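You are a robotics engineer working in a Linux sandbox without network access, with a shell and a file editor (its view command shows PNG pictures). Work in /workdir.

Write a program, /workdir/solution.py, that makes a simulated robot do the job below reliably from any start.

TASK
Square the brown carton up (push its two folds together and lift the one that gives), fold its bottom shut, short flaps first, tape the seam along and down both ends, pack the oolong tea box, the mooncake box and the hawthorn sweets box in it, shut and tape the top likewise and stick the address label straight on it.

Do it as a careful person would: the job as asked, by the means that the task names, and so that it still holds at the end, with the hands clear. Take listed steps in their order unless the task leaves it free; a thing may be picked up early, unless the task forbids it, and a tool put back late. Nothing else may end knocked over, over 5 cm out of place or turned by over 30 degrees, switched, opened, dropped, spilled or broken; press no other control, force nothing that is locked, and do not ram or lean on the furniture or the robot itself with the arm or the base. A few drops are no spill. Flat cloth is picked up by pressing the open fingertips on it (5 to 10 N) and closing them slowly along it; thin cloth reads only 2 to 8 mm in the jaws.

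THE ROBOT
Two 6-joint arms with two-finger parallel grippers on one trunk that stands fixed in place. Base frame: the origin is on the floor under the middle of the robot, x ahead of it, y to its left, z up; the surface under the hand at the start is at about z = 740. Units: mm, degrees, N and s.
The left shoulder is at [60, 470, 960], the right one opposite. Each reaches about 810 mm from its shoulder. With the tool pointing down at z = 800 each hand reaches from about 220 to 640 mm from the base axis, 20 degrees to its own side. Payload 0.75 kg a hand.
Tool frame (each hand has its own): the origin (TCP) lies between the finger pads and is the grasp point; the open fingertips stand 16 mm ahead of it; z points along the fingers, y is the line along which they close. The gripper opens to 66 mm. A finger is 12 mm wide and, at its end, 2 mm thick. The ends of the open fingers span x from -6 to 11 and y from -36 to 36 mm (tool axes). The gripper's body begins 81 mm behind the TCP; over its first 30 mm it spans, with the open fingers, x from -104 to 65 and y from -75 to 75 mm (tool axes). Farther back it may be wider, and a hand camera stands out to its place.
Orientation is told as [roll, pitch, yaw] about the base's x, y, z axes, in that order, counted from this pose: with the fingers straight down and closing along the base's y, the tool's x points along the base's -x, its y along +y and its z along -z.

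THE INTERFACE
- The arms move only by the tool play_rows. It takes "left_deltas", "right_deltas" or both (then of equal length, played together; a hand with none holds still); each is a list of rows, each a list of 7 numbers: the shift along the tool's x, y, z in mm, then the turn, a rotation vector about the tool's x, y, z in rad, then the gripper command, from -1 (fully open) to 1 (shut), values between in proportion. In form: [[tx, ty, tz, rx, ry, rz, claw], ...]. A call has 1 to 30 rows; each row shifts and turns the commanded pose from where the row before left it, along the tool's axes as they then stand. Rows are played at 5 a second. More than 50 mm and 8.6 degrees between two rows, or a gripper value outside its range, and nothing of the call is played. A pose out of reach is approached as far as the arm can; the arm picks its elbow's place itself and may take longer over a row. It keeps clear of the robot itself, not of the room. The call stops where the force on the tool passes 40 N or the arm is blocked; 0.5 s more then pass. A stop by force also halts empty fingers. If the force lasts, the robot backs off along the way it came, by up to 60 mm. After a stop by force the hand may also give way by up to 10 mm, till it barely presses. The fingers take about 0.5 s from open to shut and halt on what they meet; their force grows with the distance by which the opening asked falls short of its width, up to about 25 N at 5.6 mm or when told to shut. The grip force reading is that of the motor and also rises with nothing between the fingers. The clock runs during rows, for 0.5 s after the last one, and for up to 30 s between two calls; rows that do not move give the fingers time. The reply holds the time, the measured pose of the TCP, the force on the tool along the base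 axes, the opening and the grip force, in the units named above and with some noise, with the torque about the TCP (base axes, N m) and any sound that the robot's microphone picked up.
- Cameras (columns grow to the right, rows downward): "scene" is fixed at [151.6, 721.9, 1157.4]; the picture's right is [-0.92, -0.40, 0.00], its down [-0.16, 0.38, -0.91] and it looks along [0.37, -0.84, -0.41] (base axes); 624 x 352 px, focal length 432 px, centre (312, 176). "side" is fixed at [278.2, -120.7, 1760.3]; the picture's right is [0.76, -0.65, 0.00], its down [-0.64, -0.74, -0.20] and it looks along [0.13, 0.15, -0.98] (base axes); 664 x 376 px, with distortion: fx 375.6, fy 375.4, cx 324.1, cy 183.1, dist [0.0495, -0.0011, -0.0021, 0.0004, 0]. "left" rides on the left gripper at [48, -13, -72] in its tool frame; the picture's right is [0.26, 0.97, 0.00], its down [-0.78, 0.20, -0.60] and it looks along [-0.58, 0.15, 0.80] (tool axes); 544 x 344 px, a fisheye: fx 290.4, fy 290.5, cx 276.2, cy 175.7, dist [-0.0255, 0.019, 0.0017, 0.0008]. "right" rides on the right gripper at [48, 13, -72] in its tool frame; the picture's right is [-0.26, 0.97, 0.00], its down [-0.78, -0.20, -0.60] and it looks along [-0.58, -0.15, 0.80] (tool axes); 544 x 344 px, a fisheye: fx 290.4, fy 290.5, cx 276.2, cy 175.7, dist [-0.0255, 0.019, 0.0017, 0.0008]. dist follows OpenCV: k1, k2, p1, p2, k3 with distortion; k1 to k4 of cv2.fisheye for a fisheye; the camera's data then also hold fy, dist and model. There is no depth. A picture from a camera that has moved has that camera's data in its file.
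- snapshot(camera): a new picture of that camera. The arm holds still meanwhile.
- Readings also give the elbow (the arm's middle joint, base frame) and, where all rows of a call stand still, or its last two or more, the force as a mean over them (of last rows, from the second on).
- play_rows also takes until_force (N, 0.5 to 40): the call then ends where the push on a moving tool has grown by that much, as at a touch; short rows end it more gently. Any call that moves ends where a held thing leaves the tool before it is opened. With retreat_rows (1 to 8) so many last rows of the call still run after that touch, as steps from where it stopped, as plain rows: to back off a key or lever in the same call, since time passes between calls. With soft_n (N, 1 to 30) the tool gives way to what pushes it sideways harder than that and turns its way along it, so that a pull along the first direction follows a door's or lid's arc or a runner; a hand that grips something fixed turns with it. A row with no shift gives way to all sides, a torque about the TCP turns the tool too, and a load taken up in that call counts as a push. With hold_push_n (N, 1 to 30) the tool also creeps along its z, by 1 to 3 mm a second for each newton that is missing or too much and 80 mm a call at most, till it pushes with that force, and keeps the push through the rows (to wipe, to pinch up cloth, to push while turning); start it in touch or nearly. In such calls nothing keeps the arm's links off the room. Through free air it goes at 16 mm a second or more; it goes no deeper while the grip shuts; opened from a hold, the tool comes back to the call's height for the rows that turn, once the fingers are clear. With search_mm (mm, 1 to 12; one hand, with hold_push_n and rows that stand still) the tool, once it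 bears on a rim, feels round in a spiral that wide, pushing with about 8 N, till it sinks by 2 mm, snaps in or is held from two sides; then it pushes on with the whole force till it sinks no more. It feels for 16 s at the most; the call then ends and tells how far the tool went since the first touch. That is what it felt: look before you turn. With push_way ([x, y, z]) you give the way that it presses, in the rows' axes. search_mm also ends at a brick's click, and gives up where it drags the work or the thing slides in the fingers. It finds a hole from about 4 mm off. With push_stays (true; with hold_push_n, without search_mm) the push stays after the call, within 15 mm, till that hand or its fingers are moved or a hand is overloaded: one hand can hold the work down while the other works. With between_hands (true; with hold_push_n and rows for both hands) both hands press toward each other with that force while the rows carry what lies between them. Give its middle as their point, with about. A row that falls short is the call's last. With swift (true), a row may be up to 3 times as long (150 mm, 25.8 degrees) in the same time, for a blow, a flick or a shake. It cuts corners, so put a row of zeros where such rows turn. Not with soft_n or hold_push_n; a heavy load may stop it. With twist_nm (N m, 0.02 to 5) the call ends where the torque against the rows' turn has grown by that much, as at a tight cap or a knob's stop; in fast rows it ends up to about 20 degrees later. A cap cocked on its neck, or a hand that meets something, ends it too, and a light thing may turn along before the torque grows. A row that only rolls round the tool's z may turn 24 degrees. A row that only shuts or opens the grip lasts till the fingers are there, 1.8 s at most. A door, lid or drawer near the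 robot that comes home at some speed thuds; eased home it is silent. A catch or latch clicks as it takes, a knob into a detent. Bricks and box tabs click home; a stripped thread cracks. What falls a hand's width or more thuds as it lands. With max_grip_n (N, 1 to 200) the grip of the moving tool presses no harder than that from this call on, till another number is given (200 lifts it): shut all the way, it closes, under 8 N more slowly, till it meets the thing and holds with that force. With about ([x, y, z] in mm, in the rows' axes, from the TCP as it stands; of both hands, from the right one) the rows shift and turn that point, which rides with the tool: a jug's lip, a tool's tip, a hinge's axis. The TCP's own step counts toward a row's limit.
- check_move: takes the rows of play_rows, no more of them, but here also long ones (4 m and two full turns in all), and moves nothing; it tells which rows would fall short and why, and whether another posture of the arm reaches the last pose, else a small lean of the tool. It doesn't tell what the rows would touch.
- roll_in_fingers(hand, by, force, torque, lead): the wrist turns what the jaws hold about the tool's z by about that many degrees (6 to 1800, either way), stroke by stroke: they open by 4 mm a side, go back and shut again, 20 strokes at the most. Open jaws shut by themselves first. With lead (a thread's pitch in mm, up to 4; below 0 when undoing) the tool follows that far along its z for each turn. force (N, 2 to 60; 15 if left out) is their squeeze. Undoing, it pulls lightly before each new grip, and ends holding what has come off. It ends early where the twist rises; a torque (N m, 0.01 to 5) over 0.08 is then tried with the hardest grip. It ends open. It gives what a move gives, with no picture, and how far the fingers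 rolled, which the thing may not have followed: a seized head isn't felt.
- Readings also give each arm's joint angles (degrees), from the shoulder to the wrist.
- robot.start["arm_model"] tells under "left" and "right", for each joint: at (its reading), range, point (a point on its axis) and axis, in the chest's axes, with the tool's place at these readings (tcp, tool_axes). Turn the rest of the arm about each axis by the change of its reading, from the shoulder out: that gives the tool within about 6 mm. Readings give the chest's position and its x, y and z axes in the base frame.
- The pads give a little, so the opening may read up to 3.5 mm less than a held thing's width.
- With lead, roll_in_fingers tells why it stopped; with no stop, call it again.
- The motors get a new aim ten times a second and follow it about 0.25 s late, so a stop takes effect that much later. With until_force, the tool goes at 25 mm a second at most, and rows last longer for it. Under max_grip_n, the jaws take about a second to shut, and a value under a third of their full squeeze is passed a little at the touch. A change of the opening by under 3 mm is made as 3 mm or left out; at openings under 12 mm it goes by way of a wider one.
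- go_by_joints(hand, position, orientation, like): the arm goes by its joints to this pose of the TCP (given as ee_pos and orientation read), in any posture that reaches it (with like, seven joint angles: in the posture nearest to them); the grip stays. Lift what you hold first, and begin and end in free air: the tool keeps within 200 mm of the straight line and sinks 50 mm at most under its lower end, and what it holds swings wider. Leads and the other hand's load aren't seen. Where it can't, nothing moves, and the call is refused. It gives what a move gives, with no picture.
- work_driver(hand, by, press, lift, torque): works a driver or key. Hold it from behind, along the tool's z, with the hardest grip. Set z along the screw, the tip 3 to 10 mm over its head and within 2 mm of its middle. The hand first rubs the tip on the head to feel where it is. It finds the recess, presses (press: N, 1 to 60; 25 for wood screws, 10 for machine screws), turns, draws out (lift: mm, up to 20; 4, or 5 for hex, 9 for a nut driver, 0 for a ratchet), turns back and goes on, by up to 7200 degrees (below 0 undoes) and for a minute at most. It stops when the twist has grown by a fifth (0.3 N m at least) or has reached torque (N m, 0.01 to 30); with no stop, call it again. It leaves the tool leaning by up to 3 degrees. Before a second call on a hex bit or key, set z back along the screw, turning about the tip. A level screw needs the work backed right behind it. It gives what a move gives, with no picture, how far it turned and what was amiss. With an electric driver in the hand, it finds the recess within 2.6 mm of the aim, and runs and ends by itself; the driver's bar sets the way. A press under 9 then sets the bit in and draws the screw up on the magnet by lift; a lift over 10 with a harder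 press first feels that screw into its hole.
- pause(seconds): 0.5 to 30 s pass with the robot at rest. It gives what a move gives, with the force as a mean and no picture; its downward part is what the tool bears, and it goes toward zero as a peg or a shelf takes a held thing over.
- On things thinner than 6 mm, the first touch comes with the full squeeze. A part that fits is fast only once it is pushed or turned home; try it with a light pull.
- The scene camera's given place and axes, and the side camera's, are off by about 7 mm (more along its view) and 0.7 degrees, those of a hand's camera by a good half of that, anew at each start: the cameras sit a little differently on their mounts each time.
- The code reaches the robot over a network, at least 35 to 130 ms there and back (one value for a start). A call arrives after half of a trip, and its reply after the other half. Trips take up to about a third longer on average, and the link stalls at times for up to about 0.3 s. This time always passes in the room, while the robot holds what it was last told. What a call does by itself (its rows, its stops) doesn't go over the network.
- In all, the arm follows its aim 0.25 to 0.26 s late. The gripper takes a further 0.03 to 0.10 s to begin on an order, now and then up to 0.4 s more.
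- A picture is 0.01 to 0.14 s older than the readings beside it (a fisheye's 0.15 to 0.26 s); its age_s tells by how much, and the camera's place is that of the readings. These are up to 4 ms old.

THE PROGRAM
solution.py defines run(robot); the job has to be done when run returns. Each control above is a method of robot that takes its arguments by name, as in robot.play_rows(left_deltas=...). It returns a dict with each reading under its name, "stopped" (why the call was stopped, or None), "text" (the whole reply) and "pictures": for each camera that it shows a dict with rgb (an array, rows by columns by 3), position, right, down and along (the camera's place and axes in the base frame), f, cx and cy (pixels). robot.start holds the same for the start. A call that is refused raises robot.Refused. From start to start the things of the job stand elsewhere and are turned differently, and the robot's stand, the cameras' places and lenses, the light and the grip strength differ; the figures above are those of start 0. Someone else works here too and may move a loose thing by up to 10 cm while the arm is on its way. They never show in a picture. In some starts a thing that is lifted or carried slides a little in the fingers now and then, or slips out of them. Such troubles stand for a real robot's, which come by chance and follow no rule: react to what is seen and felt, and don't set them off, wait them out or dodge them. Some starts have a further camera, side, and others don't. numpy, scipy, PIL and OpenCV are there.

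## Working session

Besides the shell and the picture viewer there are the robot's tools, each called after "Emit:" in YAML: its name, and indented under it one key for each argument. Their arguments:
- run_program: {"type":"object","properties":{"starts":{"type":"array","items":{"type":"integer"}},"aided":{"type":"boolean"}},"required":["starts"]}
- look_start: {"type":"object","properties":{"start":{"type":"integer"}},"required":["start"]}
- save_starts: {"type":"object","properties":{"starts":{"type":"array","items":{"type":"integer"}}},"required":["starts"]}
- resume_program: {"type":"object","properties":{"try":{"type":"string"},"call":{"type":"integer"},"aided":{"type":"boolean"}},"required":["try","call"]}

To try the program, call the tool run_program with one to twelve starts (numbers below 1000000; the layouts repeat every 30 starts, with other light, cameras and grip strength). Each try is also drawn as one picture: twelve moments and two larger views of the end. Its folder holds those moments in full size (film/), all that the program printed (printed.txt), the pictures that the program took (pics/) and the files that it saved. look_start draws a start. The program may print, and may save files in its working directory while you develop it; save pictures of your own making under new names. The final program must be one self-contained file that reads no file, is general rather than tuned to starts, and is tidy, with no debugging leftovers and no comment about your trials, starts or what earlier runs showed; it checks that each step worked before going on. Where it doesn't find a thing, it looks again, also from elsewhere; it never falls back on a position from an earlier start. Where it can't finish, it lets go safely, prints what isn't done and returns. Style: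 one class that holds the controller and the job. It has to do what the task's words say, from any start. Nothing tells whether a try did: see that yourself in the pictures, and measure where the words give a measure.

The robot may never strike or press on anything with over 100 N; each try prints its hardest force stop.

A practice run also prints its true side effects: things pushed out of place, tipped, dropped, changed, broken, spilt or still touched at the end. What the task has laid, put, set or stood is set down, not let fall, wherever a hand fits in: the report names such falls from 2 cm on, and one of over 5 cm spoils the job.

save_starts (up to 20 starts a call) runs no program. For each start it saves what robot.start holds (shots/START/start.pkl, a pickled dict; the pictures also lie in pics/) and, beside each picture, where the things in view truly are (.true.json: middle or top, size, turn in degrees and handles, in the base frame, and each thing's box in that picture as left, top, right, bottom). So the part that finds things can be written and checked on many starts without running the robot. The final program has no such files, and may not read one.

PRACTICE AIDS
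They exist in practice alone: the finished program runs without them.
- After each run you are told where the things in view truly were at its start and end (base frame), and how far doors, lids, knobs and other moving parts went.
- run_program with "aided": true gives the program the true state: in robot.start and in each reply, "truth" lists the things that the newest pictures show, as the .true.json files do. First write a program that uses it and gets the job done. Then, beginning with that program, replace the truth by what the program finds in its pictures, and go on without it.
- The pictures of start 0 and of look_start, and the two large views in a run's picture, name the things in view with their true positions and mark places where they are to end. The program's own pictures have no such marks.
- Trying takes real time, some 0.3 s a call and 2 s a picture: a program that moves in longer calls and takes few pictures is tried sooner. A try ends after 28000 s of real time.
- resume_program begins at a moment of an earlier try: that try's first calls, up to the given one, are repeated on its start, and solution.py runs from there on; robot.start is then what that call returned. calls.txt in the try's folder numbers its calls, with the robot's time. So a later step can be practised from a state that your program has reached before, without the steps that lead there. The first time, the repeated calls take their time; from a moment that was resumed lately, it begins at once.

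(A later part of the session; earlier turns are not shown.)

```bash
cd /workdir; ls dev dev/src; wc -l dev/src/*; cat dev/src/30_core.py
```

```text
dev:
__pycache__
build.py
cal.py
camerr.py
design.py
dry.py
dry2.py
dry3.py
ed.py
errfit.py
geo.py
job.py
lay.py
lay2.py
lib.py
mont.py
p.sh
pnp.py
pre.py
reach.py
s.sh
sq.py
src
src_105
st
st2
t.py
tl.py
tp.py
viz.py
wrap.py

dev/src:
00_base.py
10_vision.py
20_things.py
30_core.py
40_table.py
50_carton.py
60_tape.py
70_pack.py
80_label.py
90_job.py
   192 dev/src/00_base.py
   244 dev/src/10_vision.py
   109 dev/src/20_things.py
   315 dev/src/30_core.py
   285 dev/src/40_table.py
   292 dev/src/50_carton.py
   289 dev/src/60_tape.py
    69 dev/src/70_pack.py
    66 dev/src/80_label.py
    77 dev/src/90_job.py
  1938 total
# ----------------------------------------------------------------------------------- the job

FINGERTIPS = vec(0, 0, 16)
FAST, BRISK, SLOW, CREEP = 200, 120, 70, 40  # mm/s
# Pairs of waypoints for looking: at the carton, at each hand's side of the table, and from elsewhere.
REST, OVERVIEW, *ELSEWHERE = (
    {hand: viewing(hand, vec(x, y * SIDE[hand], z), vec(at_x, at_y * SIDE[hand], at_z), UP) for hand in HANDS}
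    for x, y, z, at_x, at_y, at_z in [(300, 320, 1110, 390, 0, 820), (290, 320, 1140, 440, 310, 740),
                                      (460, 240, 1150, 420, 60, 780), (260, 170, 1150, 420, 120, 780),
                                      (420, 460, 1150, 440, 250, 760), (270, 330, 1120, 330, 440, 740)])
HOVER = 110
BOX_GRIP, GUN_WEIGHT, TOP_PRESS, SQUEEZE = 10, 5, 10, 14
TAPE_DROP, HOLD_AT, ON_END = 66, 64, 103 + ROLLER_RADIUS
PACKING_TILT, PACKING_ROLL = 4, 9
SHELF_FRONT, SHELF_HEIGHT = 192, 95
PARKING = {LEFT: vec(420, 300), RIGHT: vec(380, -330)}
SQUARING_POSE = vec(420, 45, -90)
STANDING_POSE = vec(370, 70, 80)
WORK_POSE = vec(352, 45, 46)
ROLLING_POSE = vec(393, -8, 11)
PACKING_POSE = {LEFT: vec(370, 50, 60), RIGHT: vec(365, -35, 55)}
GUN_LANDING = vec(410, 410, 10, *ON_PLATE)
LABEL_ASIDE = -12
ROLLING_POSTURE = vec(68, 5, 140, 45, -27, -30)
LABEL_POSTURE = vec(-40, 20, 120, -45, -55, 115)
# Where the hand cameras look at the flat carton from (y to the hand's own side), and their roll.
SURVEY = {LEFT: [(350, 450, 1090, 120), (470, 480, 1000, 30), (300, 230, 1040, 30),
                 (260, 290, 1060, -50), (540, 240, 1060, -80), (350, 420, 1050, -130)],
          RIGHT: [(300, 470, 1090, 80), (530, 320, 970, 60), (270, 220, 1110, 70),
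                  (300, 130, 1050, -90), (510, 90, 1080, -90), (320, 440, 1100, -110)]}


class Packer:
    """The controller of both arms, and the job."""

    def __init__(self, robot):
        self.robot = robot
        self.reading = robot.start
        self.fixed_cameras = [name for name in robot.start['pictures'] if name not in HANDS]
        self.table_tone = {}
        self.mount_error = {name: np.zeros(6) for name in robot.start['pictures']}
        self.joint_error = {hand: np.zeros(6) for hand in HANDS}
        self.goal = {hand: aim(claw=OPEN) for hand in HANDS}
        self.command, self.slack, self.trim = {}, {}, {}
        self.contact = {hand: FINGERTIPS for hand in HANDS}
        self.adrift = set()
        self.table_top = self.furniture = self.gun_home = None
        self.things, self.packed = {}, {}
        self.level = self.gun_grip = self.held_box = self.stop_reason = None
        self.attempt = self.rips = self.bad_strips = self.tape_aside = 0
        for hand in HANDS:
            self.stay(hand)

    # ------------------------------------------------------------------------------- moving

    def read_joints(self, hand):
        axes = Rotation.from_euler('xyz', self.reading[hand + '_orientation'], degrees=True).as_matrix()
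        near = np.delete(self.reading[hand + '_joint angles'], 2) * JOINT_SENSE[hand]
        return inverse(hand, vec(*self.reading[hand + '_ee_pos']), axes @ TOOL_DOWN, near)

    def joints(self, hand):
        return self.read_joints(hand) + self.joint_error[hand]

    def pose(self, hand):
        return forward(hand, self.joints(hand))

    def lag(self, hand):
        """How far the hand is from where it was sent."""
        return self.pose(hand)[0] - self.goal[hand]['place']

    def width(self, hand):
        return self.reading[hand + '_width']

    def stay(self, hand):
        """Takes the place where the hand has come to rest as its goal."""
        self.goal[hand] = {**self.goal[hand], **aim(*self.pose(hand), push=NO_PUSH), 'q': self.joints(hand)}
        self.command[hand] = forward(hand, self.read_joints(hand))
        self.slack[hand], self.trim[hand] = np.zeros(6), np.zeros(6)
        self.adrift.add(hand)

    def row_to(self, hand, goal):
        """The row that leads to a goal, allowing for the joints' errors, friction and softness."""
        q = goal['q']
        self.slack[hand] = np.clip(self.slack[hand] + 3 * (q - self.goal[hand]['q']), -JOINT_FRICTION, JOINT_FRICTION)
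        torque = jacobian(hand, q, self.contact[hand]) @ goal['push']
        if hand == LEFT and self.gun_grip is not None:
            torque += jacobian(hand, q, self.gun_grip[0]) @ UP * GUN_WEIGHT
        bend = torque / JOINT_STIFFNESS - sag(hand, q)
        place, axes = forward(hand, q - self.joint_error[hand] + self.slack[hand] + self.trim[hand] + bend)
        old_place, old_axes = self.command[hand]
        step = np.r_[(place - old_place) @ old_axes, turn_of(old_axes.T @ axes)]
        step /= max(1, norm(step[:3]) / 49, norm(step[3:]) / 8.4)
        self.goal[hand], self.command[hand] = goal, (old_place + old_axes @ step[:3], old_axes @ turn(step[3:]))
        return [*step[:3].tolist(), *np.radians(step[3:]).tolist(), float(goal['claw'])]

    def move(self, paths, speed=BRISK, rest=0, **options):
        """Plays {hand: waypoints} in straight lines, then rest still rows. False if it was stopped."""
        goals = {hand: [self.goal[hand]] for hand in paths}
        for waypoints in zip(*paths.values()):
            legs = {hand: (goals[hand][-1], {**goals[hand][-1], **point}) for hand, point in zip(paths, waypoints)}
            count = int(np.ceil(max(max(norm(b['place'] - a['place']) * 5 / min(speed, 170),
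                                        norm(turn_of(b['axes'] @ a['axes'].T)) / min(7, speed / 16),
                                        norm(b['push'] - a['push']) / 3, 1) for a, b in legs.values())))
            for hand, (a, b) in legs.items():
                swing = turn_of(b['axes'] @ a['axes'].T)
                for part in np.arange(1, count + 1) / count:
                    place, push = (a[key] + part * (b[key] - a[key]) for key in ('place', 'push'))
                    axes = turn(swing, part) @ a['axes']
                    q = inverse(hand, place, axes, goals[hand][-1]['q'])
                    if joint_margin(q) < 0:
                        raise RuntimeError(f'the {hand} hand does not reach {place.round()}')
                    goals[hand].append({**aim(place, axes, b['claw'], push), 'q': q})
        goals = {hand: path[1:] + path[-1:] * rest for hand, path in goals.items()}
        for first in range(0, len(next(iter(goals.values()))), 30):
            rows = {hand + '_deltas': [self.row_to(hand, goal) for goal in path[first:first + 30]]
                    for hand, path in goals.items()}
            self.reading = self.robot.play_rows(**rows, **options)
            self.rips += len(re.findall(r'\brip\b', self.reading['text']))
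            if self.reading['stopped']:
                self.take_stop(paths)
                return False
            if 'out of reach' in self.reading['text']:
                self.adrift.update(paths)
        return True

    def take_stop(self, moving):
        """A stop leaves both hands where they are. One that was only holding something down presses again."""
        reason = self.reading['stopped']
        holding = {hand: [goal] for hand, goal in self.goal.items()
                   if hand not in moving and hand + ' hand' not in reason and goal['push'].any()}
        for hand in HANDS:
            self.stay(hand)
        if holding:
            self.move(holding, CREEP)
        self.stop_reason = reason

    def go(self, paths, speed=BRISK, rest=0, **options):
        """As move, on a way where nothing ought to stop the hands."""
        if not self.move(paths, speed, rest, **options):
            raise RuntimeError(f'the arm was stopped ({self.stop_reason})')

    def shifted(self, hand, shift, **changes):
        return aim(self.goal[hand]['place'] + shift, **changes)

    def settle(self, *hands, within=1.2):
        """Trims the commands till hands in free air are at their goals."""
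        for _ in range(3):
            off = [hand for hand in hands if norm(self.lag(hand)) > within]
            if not off:
                return
            for hand in off:
                error = np.clip(self.goal[hand]['q'] - self.joints(hand), -1.5, 1.5)
                self.trim[hand] = self.trim[hand] + error
                self.slack[hand] = np.where(np.abs(error) > .07, np.sign(error) * JOINT_FRICTION, self.slack[hand])
            self.go({hand: [aim()] for hand in off}, rest=1)

    def bear(self, pushes, depth=25):
        """Creeps hands on till they exert these forces: {hand: force}. False if they sink past a depth."""
        def sunk(since):
            return max((self.pose(hand)[0] - since[hand]) @ unit(push) for hand, push in pushes.items())

        start = {hand: self.pose(hand)[0] for hand in pushes}
        while sunk(start) < depth:
            before = {hand: self.pose(hand)[0] for hand in pushes}
            self.move({hand: [self.shifted(hand, unit(push) * (self.lag(hand) @ unit(push)), push=push)]
                       for hand, push in pushes.items()}, CREEP, rest=1)
            if sunk(before) < .7:
                return True
        return False

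    def by_joints(self, hand, q):
        """Lets the robot take a hand to a posture, which also makes its command known exactly."""
        read = q - self.joint_error[hand]
        place, axes = forward(hand, read)
        angles = Rotation.from_matrix(axes @ TOOL_DOWN).as_euler('xyz', degrees=True)
        self.reading = self.robot.go_by_joints(hand=hand, position=place.tolist(), orientation=angles.tolist(),
                                               like=np.insert(read * JOINT_SENSE[hand], 2, 0).tolist())
        if self.reading['stopped']:
            self.take_stop((hand,))
            raise RuntimeError(f'the arm was stopped ({self.stop_reason})')
        self.stay(hand)
        self.goal[hand].update(aim(*forward(hand, q)), q=q)
        self.command[hand] = place, axes
        self.adrift.discard(hand)

    def travel(self, targets, rest=0):
        """Swings hands by their joints from one pose in free air to another: {hand: waypoint}."""
        ends = {}
        for hand, target in targets.items():
            ends[hand] = inverse(hand, target['place'], target['axes'])
            if self.goal[hand]['q'][4] < 0:
                self.by_joints(hand, ends[hand])
            elif hand in self.adrift or norm(self.lag(hand)) > 15:
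                self.by_joints(hand, self.goal[hand]['q'])
            self.trim[hand] = np.zeros(6)
        for count in itertools.count(1):
            paths = {hand: [forward(hand, q) for q in np.linspace(self.goal[hand]['q'], end, count + 1)]
                     for hand, end in ends.items()}
            if all(norm(b[0] - a[0]) < 34 and np.trace(a[1].T @ b[1]) > 1 + 2 * cos(7)
                   for path in paths.values() for a, b in zip(path, path[1:])):
                break
        self.go({hand: [{**targets[hand], **aim(*pose)} for pose in path[1:]] for hand, path in paths.items()},
                FAST, rest)

    def retire(self, *hands):
        """Takes hands from free air to their resting places, where they look at the carton."""
        self.travel({hand: {**REST[hand], 'claw': OPEN, 'push': NO_PUSH} for hand in hands}, rest=2)

    def wait(self, seconds):
        self.reading = self.robot.pause(seconds=seconds)

    # ------------------------------------------------------------------------------- seeing

    def look(self, *cameras):
        """New views from these cameras."""
        views = []
        for name in cameras:
            view = dict(self.robot.snapshot(camera=name)['pictures'][name], camera=name)
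            view['told'] = vec(*view['position']), np.column_stack([view['right'], view['down'], view['along']])
            if name in HANDS:
                view['q'] = self.read_joints(name)
                place, axes = forward(name, view['q'])
                view['told'] = (view['told'][0] - place) @ axes, axes.T @ view['told'][1]
            self.place_camera(view)
            self.table_tone[name] = sort_colours(view, self.table_tone.get(name))
            views.append(view)
        return views

    def place_camera(self, view):
        """Puts a view's camera where the calibration says that it truly is."""
        name = view['camera']
        error = self.mount_error[name]
        view['eye'], view['axes'] = view['told'][0] + error[3:], turn(error[:3]) @ view['told'][1]
        if name in HANDS:
            place, axes = forward(name, view['q'] + self.joint_error[name])
            view['eye'], view['axes'] = place + axes @ view['eye'], axes @ view['axes']

    def find_flat(self, views):
        """The flat carton. The slots between its upper flaps tell its ends apart."""
        pose, score = search([(FLAT, share(views, 8, CARTON_COLOURS))], range(0, 180, 4))
        if score < .5:
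            return None
        pose, _ = fit(lambda v: placed(FLAT, v), pose, (20, 20, 8), views, CARTON_COLOURS)
        darkness = []
        for end in (-1, 1):
            strip = placed(corners(np.arange(10, 51, 2) * end, np.r_[-110:-60:5, 65:115:5], (9,)), pose)
            dips = []
            for view in views:
                pixels = project(view, strip)
                light = lookup(view['light'][..., 0], pixels, np.nan, order=1).reshape(21, 2, -1).mean(2)
                card = np.isin(lookup(view['colour'], pixels, DARK), CARTON_COLOURS).reshape(21, 2, -1).mean((0, 2))
                dips += list((1 - light.min(0) / np.median(light, 0))[card > .75])
            darkness.append(np.nanmean([0, *dips]))
        if darkness[1] > darkness[0]:
            pose[2] += 180
        pose, support = fit(lambda v: placed(FLAT, v), pose, (20, 20, 8), views, CARTON_COLOURS, (5, 3))
        return (FLAT, vec(*pose[:2], wrap(pose[2] + 90) - 90)) if support > .2 else None

    def look_from(self, post, hands=HANDS):
        """Takes hands from free air to a post, open, and returns views from them and the fixed cameras."""
        self.travel({hand: {**post[hand], 'claw': OPEN, 'push': NO_PUSH} for hand in hands}, rest=2)
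        return self.look(*hands, *self.fixed_cameras)

    def insist(self, finder, name, hands=HANDS):
        """What a finder makes of new views. If it finds nothing, the hands look from elsewhere."""
        for post in [REST, OVERVIEW][::1 if name == 'carton' else -1] + ELSEWHERE:
            found = finder(self.look_from(post, hands))
            if found is not None:
                return found
        raise RuntimeError(f'the {name} is not to be seen')

    def calibrate(self):
        """Finds the errors of the joints and the cameras from views of the flat carton.

        Returns the views.
        """
        for _ in range(3):
            _, rough = self.insist(self.find_flat, 'carton')
            target = vec(np.clip(rough[0], 370, 480), np.clip(rough[1], 30, 170), TABLE)
            views = []
            for stations in zip(*SURVEY.values()):
                targets = {}
                for hand, (x, y, z, roll) in zip(SURVEY, stations):
                    eye = vec(x, y * SIDE[hand], z)
                    targets[hand] = viewing(hand, eye, target, turn(unit(target - eye), roll * SIDE[hand]) @ AHEAD)
                self.travel(targets, rest=2)
                views += self.look(*HANDS)
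            views += self.look_from(OVERVIEW) + self.look_from(REST)
            if self.adjust(views, [(FLAT, CARTON_COLOURS, rough)], (40, 24, 12, 6, 3, 3)) > .7:
                return views
        raise RuntimeError('the cameras do not agree with one another')

    def adjust(self, views, marks, reaches):
        """Fits the errors to views of marks (shape, colours, pose). Returns the share of the edges that agrees."""
        names = list(self.mount_error)
        before = dict(self.joint_error)
        shapes, palette, poses = zip(*marks)
        spreads = [vec(1.2, .5, .5, 3, .8, 2)] * 2 + [vec(.5, .5, .5, 3, 3, 3) * (1 if name in HANDS else 2) for name in names]

        def shapes_of(values):
            places, errors = np.split(values, [3 * len(marks)])
            errors = errors.reshape(-1, 6)
            self.joint_error, self.mount_error = dict(zip(HANDS, errors)), dict(zip(names, errors[2:]))
            for view in views:
                self.place_camera(view)
            return [placed(shape, pose) for shape, pose in zip(shapes, places.reshape(-1, 3))]

        guess = np.concatenate([*poses, *self.joint_error.values(), *self.mount_error.values()])
        spread = np.concatenate([(20, 20, 5)] * len(marks) + spreads)
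        _, support = fit_together(shapes_of, guess, spread, views, palette, reaches)
        for hand in HANDS:
            q = self.goal[hand]['q'] + self.joint_error[hand] - before[hand]
            self.goal[hand] = {**self.goal[hand], **aim(*forward(hand, q)), 'q': q}
        return support
```

```bash
cd /workdir; cat dev/src/60_tape.py; cat dev/src/90_job.py
```

```text
    # --------------------------------------------------------------------------------- tape

    def gun_grasp(self, pose, droop=0, lift=0, hold=GUN_HOLD):
        """The waypoint on the handle of the gun that lies at a pose, or that droops onto its roller there."""
        reach = GUN_ROLLER[0] - hold[0]
        shift = vec(reach * (1 - cos(droop)) + 29 * sin(droop), 0, reach * sin(droop) - 29 * (1 - cos(droop)) + lift)
        place = placed(lying_gun(hold, tuple(pose[3:])) + shift, pose)
        roll = inverse(LEFT, place, facing(pose[2] + 180, 0))[5]
        return aim(place, facing(pose[2] + 180 + np.clip(roll, -171, 171) - roll, 0))

    def hold_gun(self, slid=0):
        """Notes the gun's place and axes in the tool frame, when it has slid so far in the fingers."""
        taken = facing(180, 0).T
        seat = taken @ turn(LEFTWARD, GUN_DROOP)
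        offset = taken @ (GUN_PIVOT - GUN_HOLD) + seat @ (slid * AHEAD - GUN_PIVOT)
        self.gun_grip, self.contact[LEFT] = (offset, seat), offset + seat @ GUN_ROLLER

    def grip_handle(self, hold):
        """Looks at the gun from close by and grips its handle lightly. Whether it is between the fingers."""
        shape, pose = self.things['gun']
        red = np.concatenate(gun_parts(tuple(pose[3:]))[0])
        self.travel({LEFT: {**self.gun_grasp(pose, 0, 130, hold), 'claw': opening(46)}}, rest=2)
        seen, support = fit(lambda v: placed(red, v), pose[:3], (5, 10, 4), self.look(LEFT), (RED,))
        if support < .5 or norm(seen - pose[:3]) > 15:
            return False
        pose[:3] = seen
        self.go({LEFT: [self.gun_grasp(pose, 0, 45, hold)]}, rest=1)
        self.settle(LEFT)
        if not self.move({LEFT: [self.gun_grasp(pose, hold=hold)]}, CREEP, rest=1) or self.lag(LEFT)[2] > 6:
            return False
        self.settle(LEFT)
        self.move({LEFT: [aim(claw=SHUT)]}, rest=5, max_grip_n=12)
        return self.holds(LEFT, HANDLE_WIDTH, 7)

    def take_gun(self):
        """Takes the gun by its handle with the left hand, and raises it till it stands on its roller.

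        The grip is light till the handle has risen, so that the gun comes to hang more in line with the fingers.
        """
        for _ in range(7):
            self.find_again('gun', (LEFT,))
            pose = self.things['gun'][1]
            lie = tuple(pose[3:])
            if lie in (ON_BACK, ON_BELLY):
                side = np.sign(-lie[0])
                self.drag({LEFT: [placed(vec(20, 60 * side, 85), pose), placed(vec(20, -35 * side, 85), pose)]}, 1)
                continue
            if self.grip_handle(GUN_TAIL if lie == PLATE_UP else GUN_HOLD):
                if lie == PLATE_UP:
                    self.turn_gun_over()
                    continue
                self.gun_home = pose if self.gun_home is None else self.gun_home
                self.move({LEFT: [{**self.gun_grasp(pose, droop), 'push': 3 * UP}
                                  for droop in np.linspace(0, GUN_DROOP, 5)[1:]]}, SLOW, rest=1)
                self.move({LEFT: [aim()]}, rest=3, max_grip_n=200)
                self.hold_gun()
                if self.holds(LEFT, HANDLE_WIDTH, 7) and self.move({LEFT: [self.carrying(pose)]}):
                    return
            self.contact[LEFT], self.gun_grip = FINGERTIPS, None
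            self.move({LEFT: [aim(claw=opening(46), push=NO_PUSH), aim(), self.shifted(LEFT, 60 * UP)]}, SLOW)
        raise RuntimeError('the tape gun cannot be taken')

    def carrying(self, pose):
        """The waypoint that has the gun hanging a little over a pose, and drawn back if that is far out."""
        hanging = self.gun_grasp(pose, GUN_DROOP, 50)
        return aim(np.minimum(hanging['place'], (480, np.inf, np.inf)), hanging['axes'], push=NO_PUSH)

    def turn_gun_over(self):
        """Lifts the gun by the end of its handle till it hangs, and lays it down on its plate.

        A nod of the hand swings it through the light grip, to the other side of the fingers.
        """
        goal, angle = self.goal[LEFT], self.things['gun'][1][2]
        hanging = vec(400, 400, TABLE + 325)
        self.go({LEFT: [aim((goal['place'] + hanging) / 2 + 40 * heading(angle)), aim(hanging)]}, SLOW)
        nods = (aim(hanging, turn(heading(angle - 90), nod) @ goal['axes']) for nod in (45, 35, 25))
        self.go({LEFT: [next((nod for nod in nods if reaches(LEFT, nod)), aim()), aim(axes=goal['axes'])]}, SLOW)
        arc = [self.gun_grasp(GUN_LANDING, droop, hold=GUN_TAIL) for droop in np.linspace(90, 1, 10)]
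        self.travel({LEFT: self.gun_grasp(GUN_LANDING, 90, 40, GUN_TAIL)}, rest=3)
        self.go({LEFT: arc}, SLOW)
        self.release(LEFT, HANDLE_WIDTH + 13, HOVER)

    def gun_aim(self, roller, axes, push=NO_PUSH):
        """The waypoint that has the roller's middle at a place and the gun along these axes."""
        tool = axes @ self.gun_grip[1].T
        return aim(roller - tool @ self.contact[LEFT], tool, push=push)

    def roller(self):
        """Where the roller is: along the seam from its middle, to the left of it, and over it."""
        pose = self.things['carton'][1]
        place, axes = self.pose(LEFT)
        return (place + axes @ self.contact[LEFT] - placed(UP * (self.level + ON_BOTTOM), pose)) @ turn(UP, pose[2])

    def rolling(self, along, height, lean, aside=0, forward=0, down=0):
        """The waypoint that has the roller's middle at a place by the seam, and pushes it along the seam and down.

        Under load the gun swings to the left in the fingers, most of all on the far end.
        """
        pose = self.things['carton'][1]
        body = turn(UP, pose[2])
        aside += self.tape_aside + np.interp(along, (-110, -86, 92, 110), (-4, -11, -12, -17))
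        roller = placed(vec(along, aside, self.level + ON_BOTTOM + height), pose)
        return self.gun_aim(roller, body @ gun_axes(lean), body @ vec(forward, 0, -down))

    def tape_runs(self, *strokes):
        """Plays strokes of the gun, each a list of waypoints. Whether the tape was heard coming off its roll."""
        rips = self.rips
        for stroke in strokes:
            self.go({LEFT: stroke}, CREEP, rest=1)
        return self.rips > rips

    def tape_near_end(self, width):
        """Rolls up the near end, pressing hard enough to prise the fingers apart from this width.

        The tape takes only near the middle, so a silent stroke is repeated to the side.
        """
        for self.tape_aside in (0, -13, 13, -26, 26):
            self.go({LEFT: [self.rolling(-132, -10, -5), self.rolling(-132, -TAPE_DROP, -5)]}, rest=1)
            for force in (13, 16, 19):
                self.go({LEFT: [self.rolling(-ON_END, -TAPE_DROP, -5, forward=force)]}, CREEP, rest=1)
                if self.width(LEFT) > width + 1.4:
                    break
            if self.tape_runs([self.rolling(-ON_END, -10, -5, forward=force), self.rolling(-ON_END, -6, -5, forward=5)]):
                return
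        raise RuntimeError('the tape does not take on the end of the carton')

    def land_roller(self, width):
        """Sets the roller on the near end of the seam, feels how far the gun has slid, and returns the place.

        While the fingers are prised apart from this width, the gun is swung back in them.
        """
        def swung():
            return 12 * np.clip(self.width(LEFT) - width, 0, 2.5)

        for along, height in (-84, 26), (-72, 36), (-60, 46):
            self.go({LEFT: [self.rolling(-ON_END, height, -5, forward=5)]}, CREEP)
            along += swung()
            self.go({LEFT: [self.rolling(along, height, 3), self.rolling(along, -4, 5)]}, CREEP, rest=1)
            if self.lag(LEFT)[2] > 5 and self.roller()[0] - swung() > -95:
                self.hold_gun(np.clip(self.lag(LEFT)[2] - ROLLER_RADIUS - 4, -10, 25))
                self.go({LEFT: [self.rolling(along, ROLLER_RADIUS, 5, down=TOP_PRESS)]}, CREEP)
                return along
        raise RuntimeError('the roller does not come onto the seam')

    def on_seam(self, along, lift=0):
        return self.rolling(along, ROLLER_RADIUS + lift, 7, down=0 if lift else TOP_PRESS)

    def tape_seam(self, first):
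        """Rolls along the seam in stretches. A silent one is repeated to the side."""
        for start, stop in itertools.pairwise(np.linspace(first, 92, 4)):
            back = max(first, start - 25)
            for aside in self.tape_aside + vec(-12, 12, -24, 24, 0):
                runs = self.tape_runs([self.on_seam(stop)])
                if self.lag(LEFT)[2] < -12:
                    raise RuntimeError('the roller has left the carton')
                if runs:
                    break
                self.go({LEFT: [self.on_seam(stop, 10)]}, CREEP)
                self.tape_aside = aside
                self.go({LEFT: [self.on_seam(back, 10), self.on_seam(back, 1), self.on_seam(back)]}, CREEP)
            else:
                raise RuntimeError('the tape does not take on the seam')

    def tape_far_end(self):
        """Tips the gun over the far edge, rolls down the end and tears the tape off.

        After a silent stroke a short strip is laid over that edge, further to the side.
        """
        for again, aside in enumerate(np.roll((0, -13, 13), -self.bad_strips)):
            if again:
                self.go({LEFT: [self.rolling(120, 40, 12), self.on_seam(55, 25)]})
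                self.go({LEFT: [self.on_seam(55, 1), self.on_seam(55), self.on_seam(92)]}, CREEP)
            self.go({LEFT: [self.rolling(96, 18, 12), self.rolling(108, 18, 45), self.rolling(122, 10, 72, aside)]}, SLOW)
            runs = self.tape_runs([self.rolling(120, -4, 78, aside),
                                   *(self.rolling(ON_END, height, 80, aside, -10) for height in (-4, -56))])
            self.go({LEFT: [self.rolling(135, 8 - TAPE_DROP, 60), self.rolling(205, 30 - TAPE_DROP, 40)]}, SLOW)
            self.go({LEFT: [self.rolling(190, 40, 25)]})
            if runs:
                return

    def lay_tape(self):
        """Lays one strip over the carton, while the right hand keeps it from being dragged along."""
        width, self.tape_aside = self.width(LEFT), 0
        self.travel({LEFT: self.rolling(-50, 35, 0, 130)})
        self.go({LEFT: [self.rolling(-132, 30, 0, 70), self.rolling(-132, 0, -3, 30)]})
        self.tape_near_end(width)
        first = self.land_roller(width)
        self.go({RIGHT: [self.astride(HOLD_AT, 0, 15), self.beside(HOLD_AT, 0, 15), self.beside(0, 0, 15)]})
        self.go({RIGHT: [self.beside(0, 0), self.beside(0, 15)]}, CREEP)
        self.tape_seam(first)
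        self.go({RIGHT: [self.beside(0, 0, 15), self.beside(-55, 0, 15), self.astride(-70, 0, 15)]})
        self.go({RIGHT: [self.astride(-70, 0), self.astride(-70, 15)]}, CREEP)
        self.tape_far_end()
        self.bad_strips += 1
        self.go({RIGHT: [self.astride(-70, 0, 90)]})

    def lift_gun_off(self):
        """Takes the gun from wherever it is at the carton to the left of it."""
        along, aside, height = self.roller()
        if abs(along) < 220 and aside < 110:
            out, up = np.sign(along) * 20 * (height < 5), max(0, 35 - height)
            shifts = (out, 0, 0), (out, 0, up), (out, 70 - aside, up), (max(out, -50 - along), 130 - aside, up)
            body = turn(UP, self.things['carton'][1][2])
            self.move({LEFT: [aim(self.pose(LEFT)[0] + body @ shift, push=NO_PUSH) for shift in shifts]}, SLOW)

    def beside(self, along, force, lift=0):
        """The waypoint of the right hand beside the gun's way, where it keeps the tape from dragging the carton."""
        pose = self.things['carton'][1]
        axes = facing(pose[2] + np.interp(along, (0, HOLD_AT), (75, 42)), 45)
        return tip_aim(placed(vec(along, -61, self.level + ON_BOTTOM + lift), pose), axes, opening(30), -force * UP, 1)

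    def return_gun(self):
        """Lays the gun down where it lay, roller first."""
        self.travel({LEFT: self.carrying(self.gun_home)})
        self.go({LEFT: [self.gun_grasp(self.gun_home, GUN_DROOP, 35)]}, rest=1)
        self.contact[LEFT], self.gun_grip = FINGERTIPS, None
        self.move({LEFT: [{**self.gun_grasp(self.gun_home, GUN_DROOP), 'push': 3 * UP}]}, CREEP)
        self.move({LEFT: [{**self.gun_grasp(self.gun_home, droop), 'push': UP}
                          for droop in np.linspace(GUN_DROOP, 1, 5)]}, SLOW, max_grip_n=12)
        self.release(LEFT, HANDLE_WIDTH + 13, HOVER)

    def is_gun_home(self):
        self.find_again('gun')
        off = self.things['gun'][1] - self.gun_home
        return norm(off[:2]) < 38 and abs(wrap(off[2])) < 20 and not off[3:].any()

    def tidy_gun(self):
        if not self.is_gun_home():
            self.take_gun()
            self.return_gun()

    def is_taped(self):
        """Whether the seam and 50 mm of each end are more orange than the card beside them."""
        pose = self.things['carton'][1]
        stations = np.r_[-151:-120:15, -80:81:20, 121:152:15]
        runs, asides = np.meshgrid(stations, (-50, -42, -10, 0, 10, 42, 50), indexing='ij')
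        heights = self.level + ON_BOTTOM - np.maximum(0, np.abs(runs) - 103)
        points = placed(np.dstack([np.clip(runs, -103, 103), asides, heights]), pose)
        normals = np.where(np.abs(stations)[:, None] > 103, np.outer(np.sign(stations), heading(pose[2])), UP)
        best = np.zeros(len(stations))
        for post in [REST, *ELSEWHERE]:
            for view in self.look_from(post):
                pixels = project(view, points)
                tint = np.log(lookup(view['light'][..., 0] / view['light'][..., 2], pixels, np.nan, order=1))
                sight = view['eye'] - points[:, 3]
                shown = (sight * normals).sum(1) > .15 * norm(sight)
                shown &= np.isin(lookup(view['colour'], pixels, UNSEEN), (CARD, TAPE, YELLOW, DARK)).all(1)
                excess = np.median(tint[:, 2:5], 1) - np.median(tint[:, [0, 1, 5, 6]], 1)
                best = np.fmax(best, np.where(shown, excess, 0))
            if best.min() > .14:
                return True
        return False

    def shut_flaps(self):
        """Folds whatever flaps stand open, and leaves the right hand holding them down."""
        pose = self.things['carton'][1]
        if max(pose[3], pose[5]) < 25:
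            self.place_carton(WORK_POSE)
            for hold in (20, 30, 30, None):
                pose = self.things['carton'][1]
                if min(pose[4], pose[6]) > 75:
                    break
                if hold is None:
                    raise RuntimeError('the short flaps do not stay down')
                self.fold_short_flaps(hold)
                self.find_standing(*((pose[3], far, pose[5], near) for far, near in [(86, 86), (0, 86), (86, 0), (0, 0)]))
        if min(pose[3], pose[5]) > 80:
            self.travel({RIGHT: self.astride(HOLD_AT, 0, 90)})
            self.go({RIGHT: [self.astride(HOLD_AT, 0, 15)]})
            self.go({RIGHT: [self.astride(HOLD_AT, 0), self.astride(HOLD_AT, 15)]}, CREEP)
        else:
            self.fold_long_flaps()
        pose = self.find_standing(FOLDED, (pose[3], 90, 90, 90), (90, 90, pose[5], 90), hands=(LEFT,))
        if min(pose[3:]) < 80:
            raise RuntimeError('a long flap has stayed open')

    def seal(self):
        """Folds the open end of the standing carton shut and tapes it."""
        self.shut_flaps()
        self.take_gun()
        self.lay_tape()
        self.return_gun()

    def is_sealed(self):
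        before = self.things['carton'][1][3:]
        pose = self.find_standing(FOLDED, before, *((angle, 86, angle, 86) for angle in (70, 45, 20, -10, -40)))
        sealed = min(pose[3:]) > 80 and self.is_taped()
        self.bad_strips *= not sealed
        return sealed
    # -------------------------------------------------------------------------- the whole job

    def back_off(self, hand, loaded):
        """Draws a hand back along its fingers and up, as far as its joints allow."""
        claw = self.goal[hand]['claw']
        self.move({hand: [aim(claw=claw if loaded else min(claw, opening(20)), push=NO_PUSH)]}, rest=2)
        for way, distance in (-self.goal[hand]['axes'][:, 2], 0 if loaded else 50), (UP, 150):
            goal, free = self.goal[hand], 0
            while free < distance and (goal['place'] + free * way)[2] < TABLE + 400 and joint_margin(
                    inverse(hand, goal['place'] + (free + 10) * way, goal['axes'], goal['q'])) > 1:
                free += 10
            self.move({hand: [self.shifted(hand, free * way)]}, SLOW)

    def withdraw(self):
        """Brings both hands to rest from wherever a step has failed, and sets down what they still hold."""
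        for _ in range(3):
            try:
                self.wait(1)
                if self.gun_grip is not None and self.width(LEFT) < 10:
                    self.contact[LEFT], self.gun_grip = FINGERTIPS, None
                if self.held_box and self.width(self.held_box[1][0]) < 10:
                    self.held_box = None
                loaded = LEFT if self.gun_grip is not None else self.held_box and self.held_box[1][0]
                for hand in sorted(HANDS, key=lambda hand: -self.pose(hand)[0][2]):
                    if hand == LEFT and self.gun_grip is not None:
                        self.lift_gun_off()
                    else:
                        self.back_off(hand, hand == loaded)
                self.retire(*(hand for hand in HANDS if hand != loaded))
                if self.gun_grip is not None:
                    self.return_gun()
                elif self.held_box:
                    self.set_box_down(self.things[self.held_box[0]][1])
                return self.retire(*HANDS)
            except (RuntimeError, self.robot.Refused) as trouble:
                print(f'While withdrawing: {trouble}')

    def steps(self):
        """The job in order: what is to be done, the action, and the check that it has worked."""
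        return [('find the things', self.survey, lambda: self.furniture is not None),
                ('square the carton', self.square, self.is_square),
                ('stand it on end', self.stand_up, self.is_standing),
                ('shut and tape the bottom', self.seal, self.is_sealed),
                ('put the tape gun back', self.tidy_gun, self.is_gun_home),
                ('turn the carton over', self.turn_over, self.is_upright),
                ('spread the top flaps', self.spread_flaps, self.is_spread),
                *((f'pack the {name}', partial(self.pack_box, name), partial(self.is_packed, name)) for name in PACKED_AT),
                ('shut and tape the top', self.seal, self.is_sealed),
                ('stick the label on', self.label, self.is_labelled),
                ('put the tape gun back', self.tidy_gun, self.is_gun_home)]

    def achieve(self, task, action, check):
        """Acts till the check finds the task done. False if it never does."""
        for self.attempt in range(6):
            try:
                action()
            except (RuntimeError, self.robot.Refused) as trouble:
                print(f'Trying to {task}: {trouble}')
                self.withdraw()
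            try:
                if check():
                    return True
            except (RuntimeError, self.robot.Refused) as trouble:
                print(f'Checking on the attempt to {task}: {trouble}')
                self.withdraw()
        return False

    def work(self):
        steps = self.steps()
        while steps and self.achieve(*steps[0]):
            steps.pop(0)
        self.withdraw() if steps else self.retire(*HANDS)
        print('Not done: ' + ', '.join(step[0] for step in steps) if steps else 'The job is done.')


def run(robot):
    Packer(robot).work()
```

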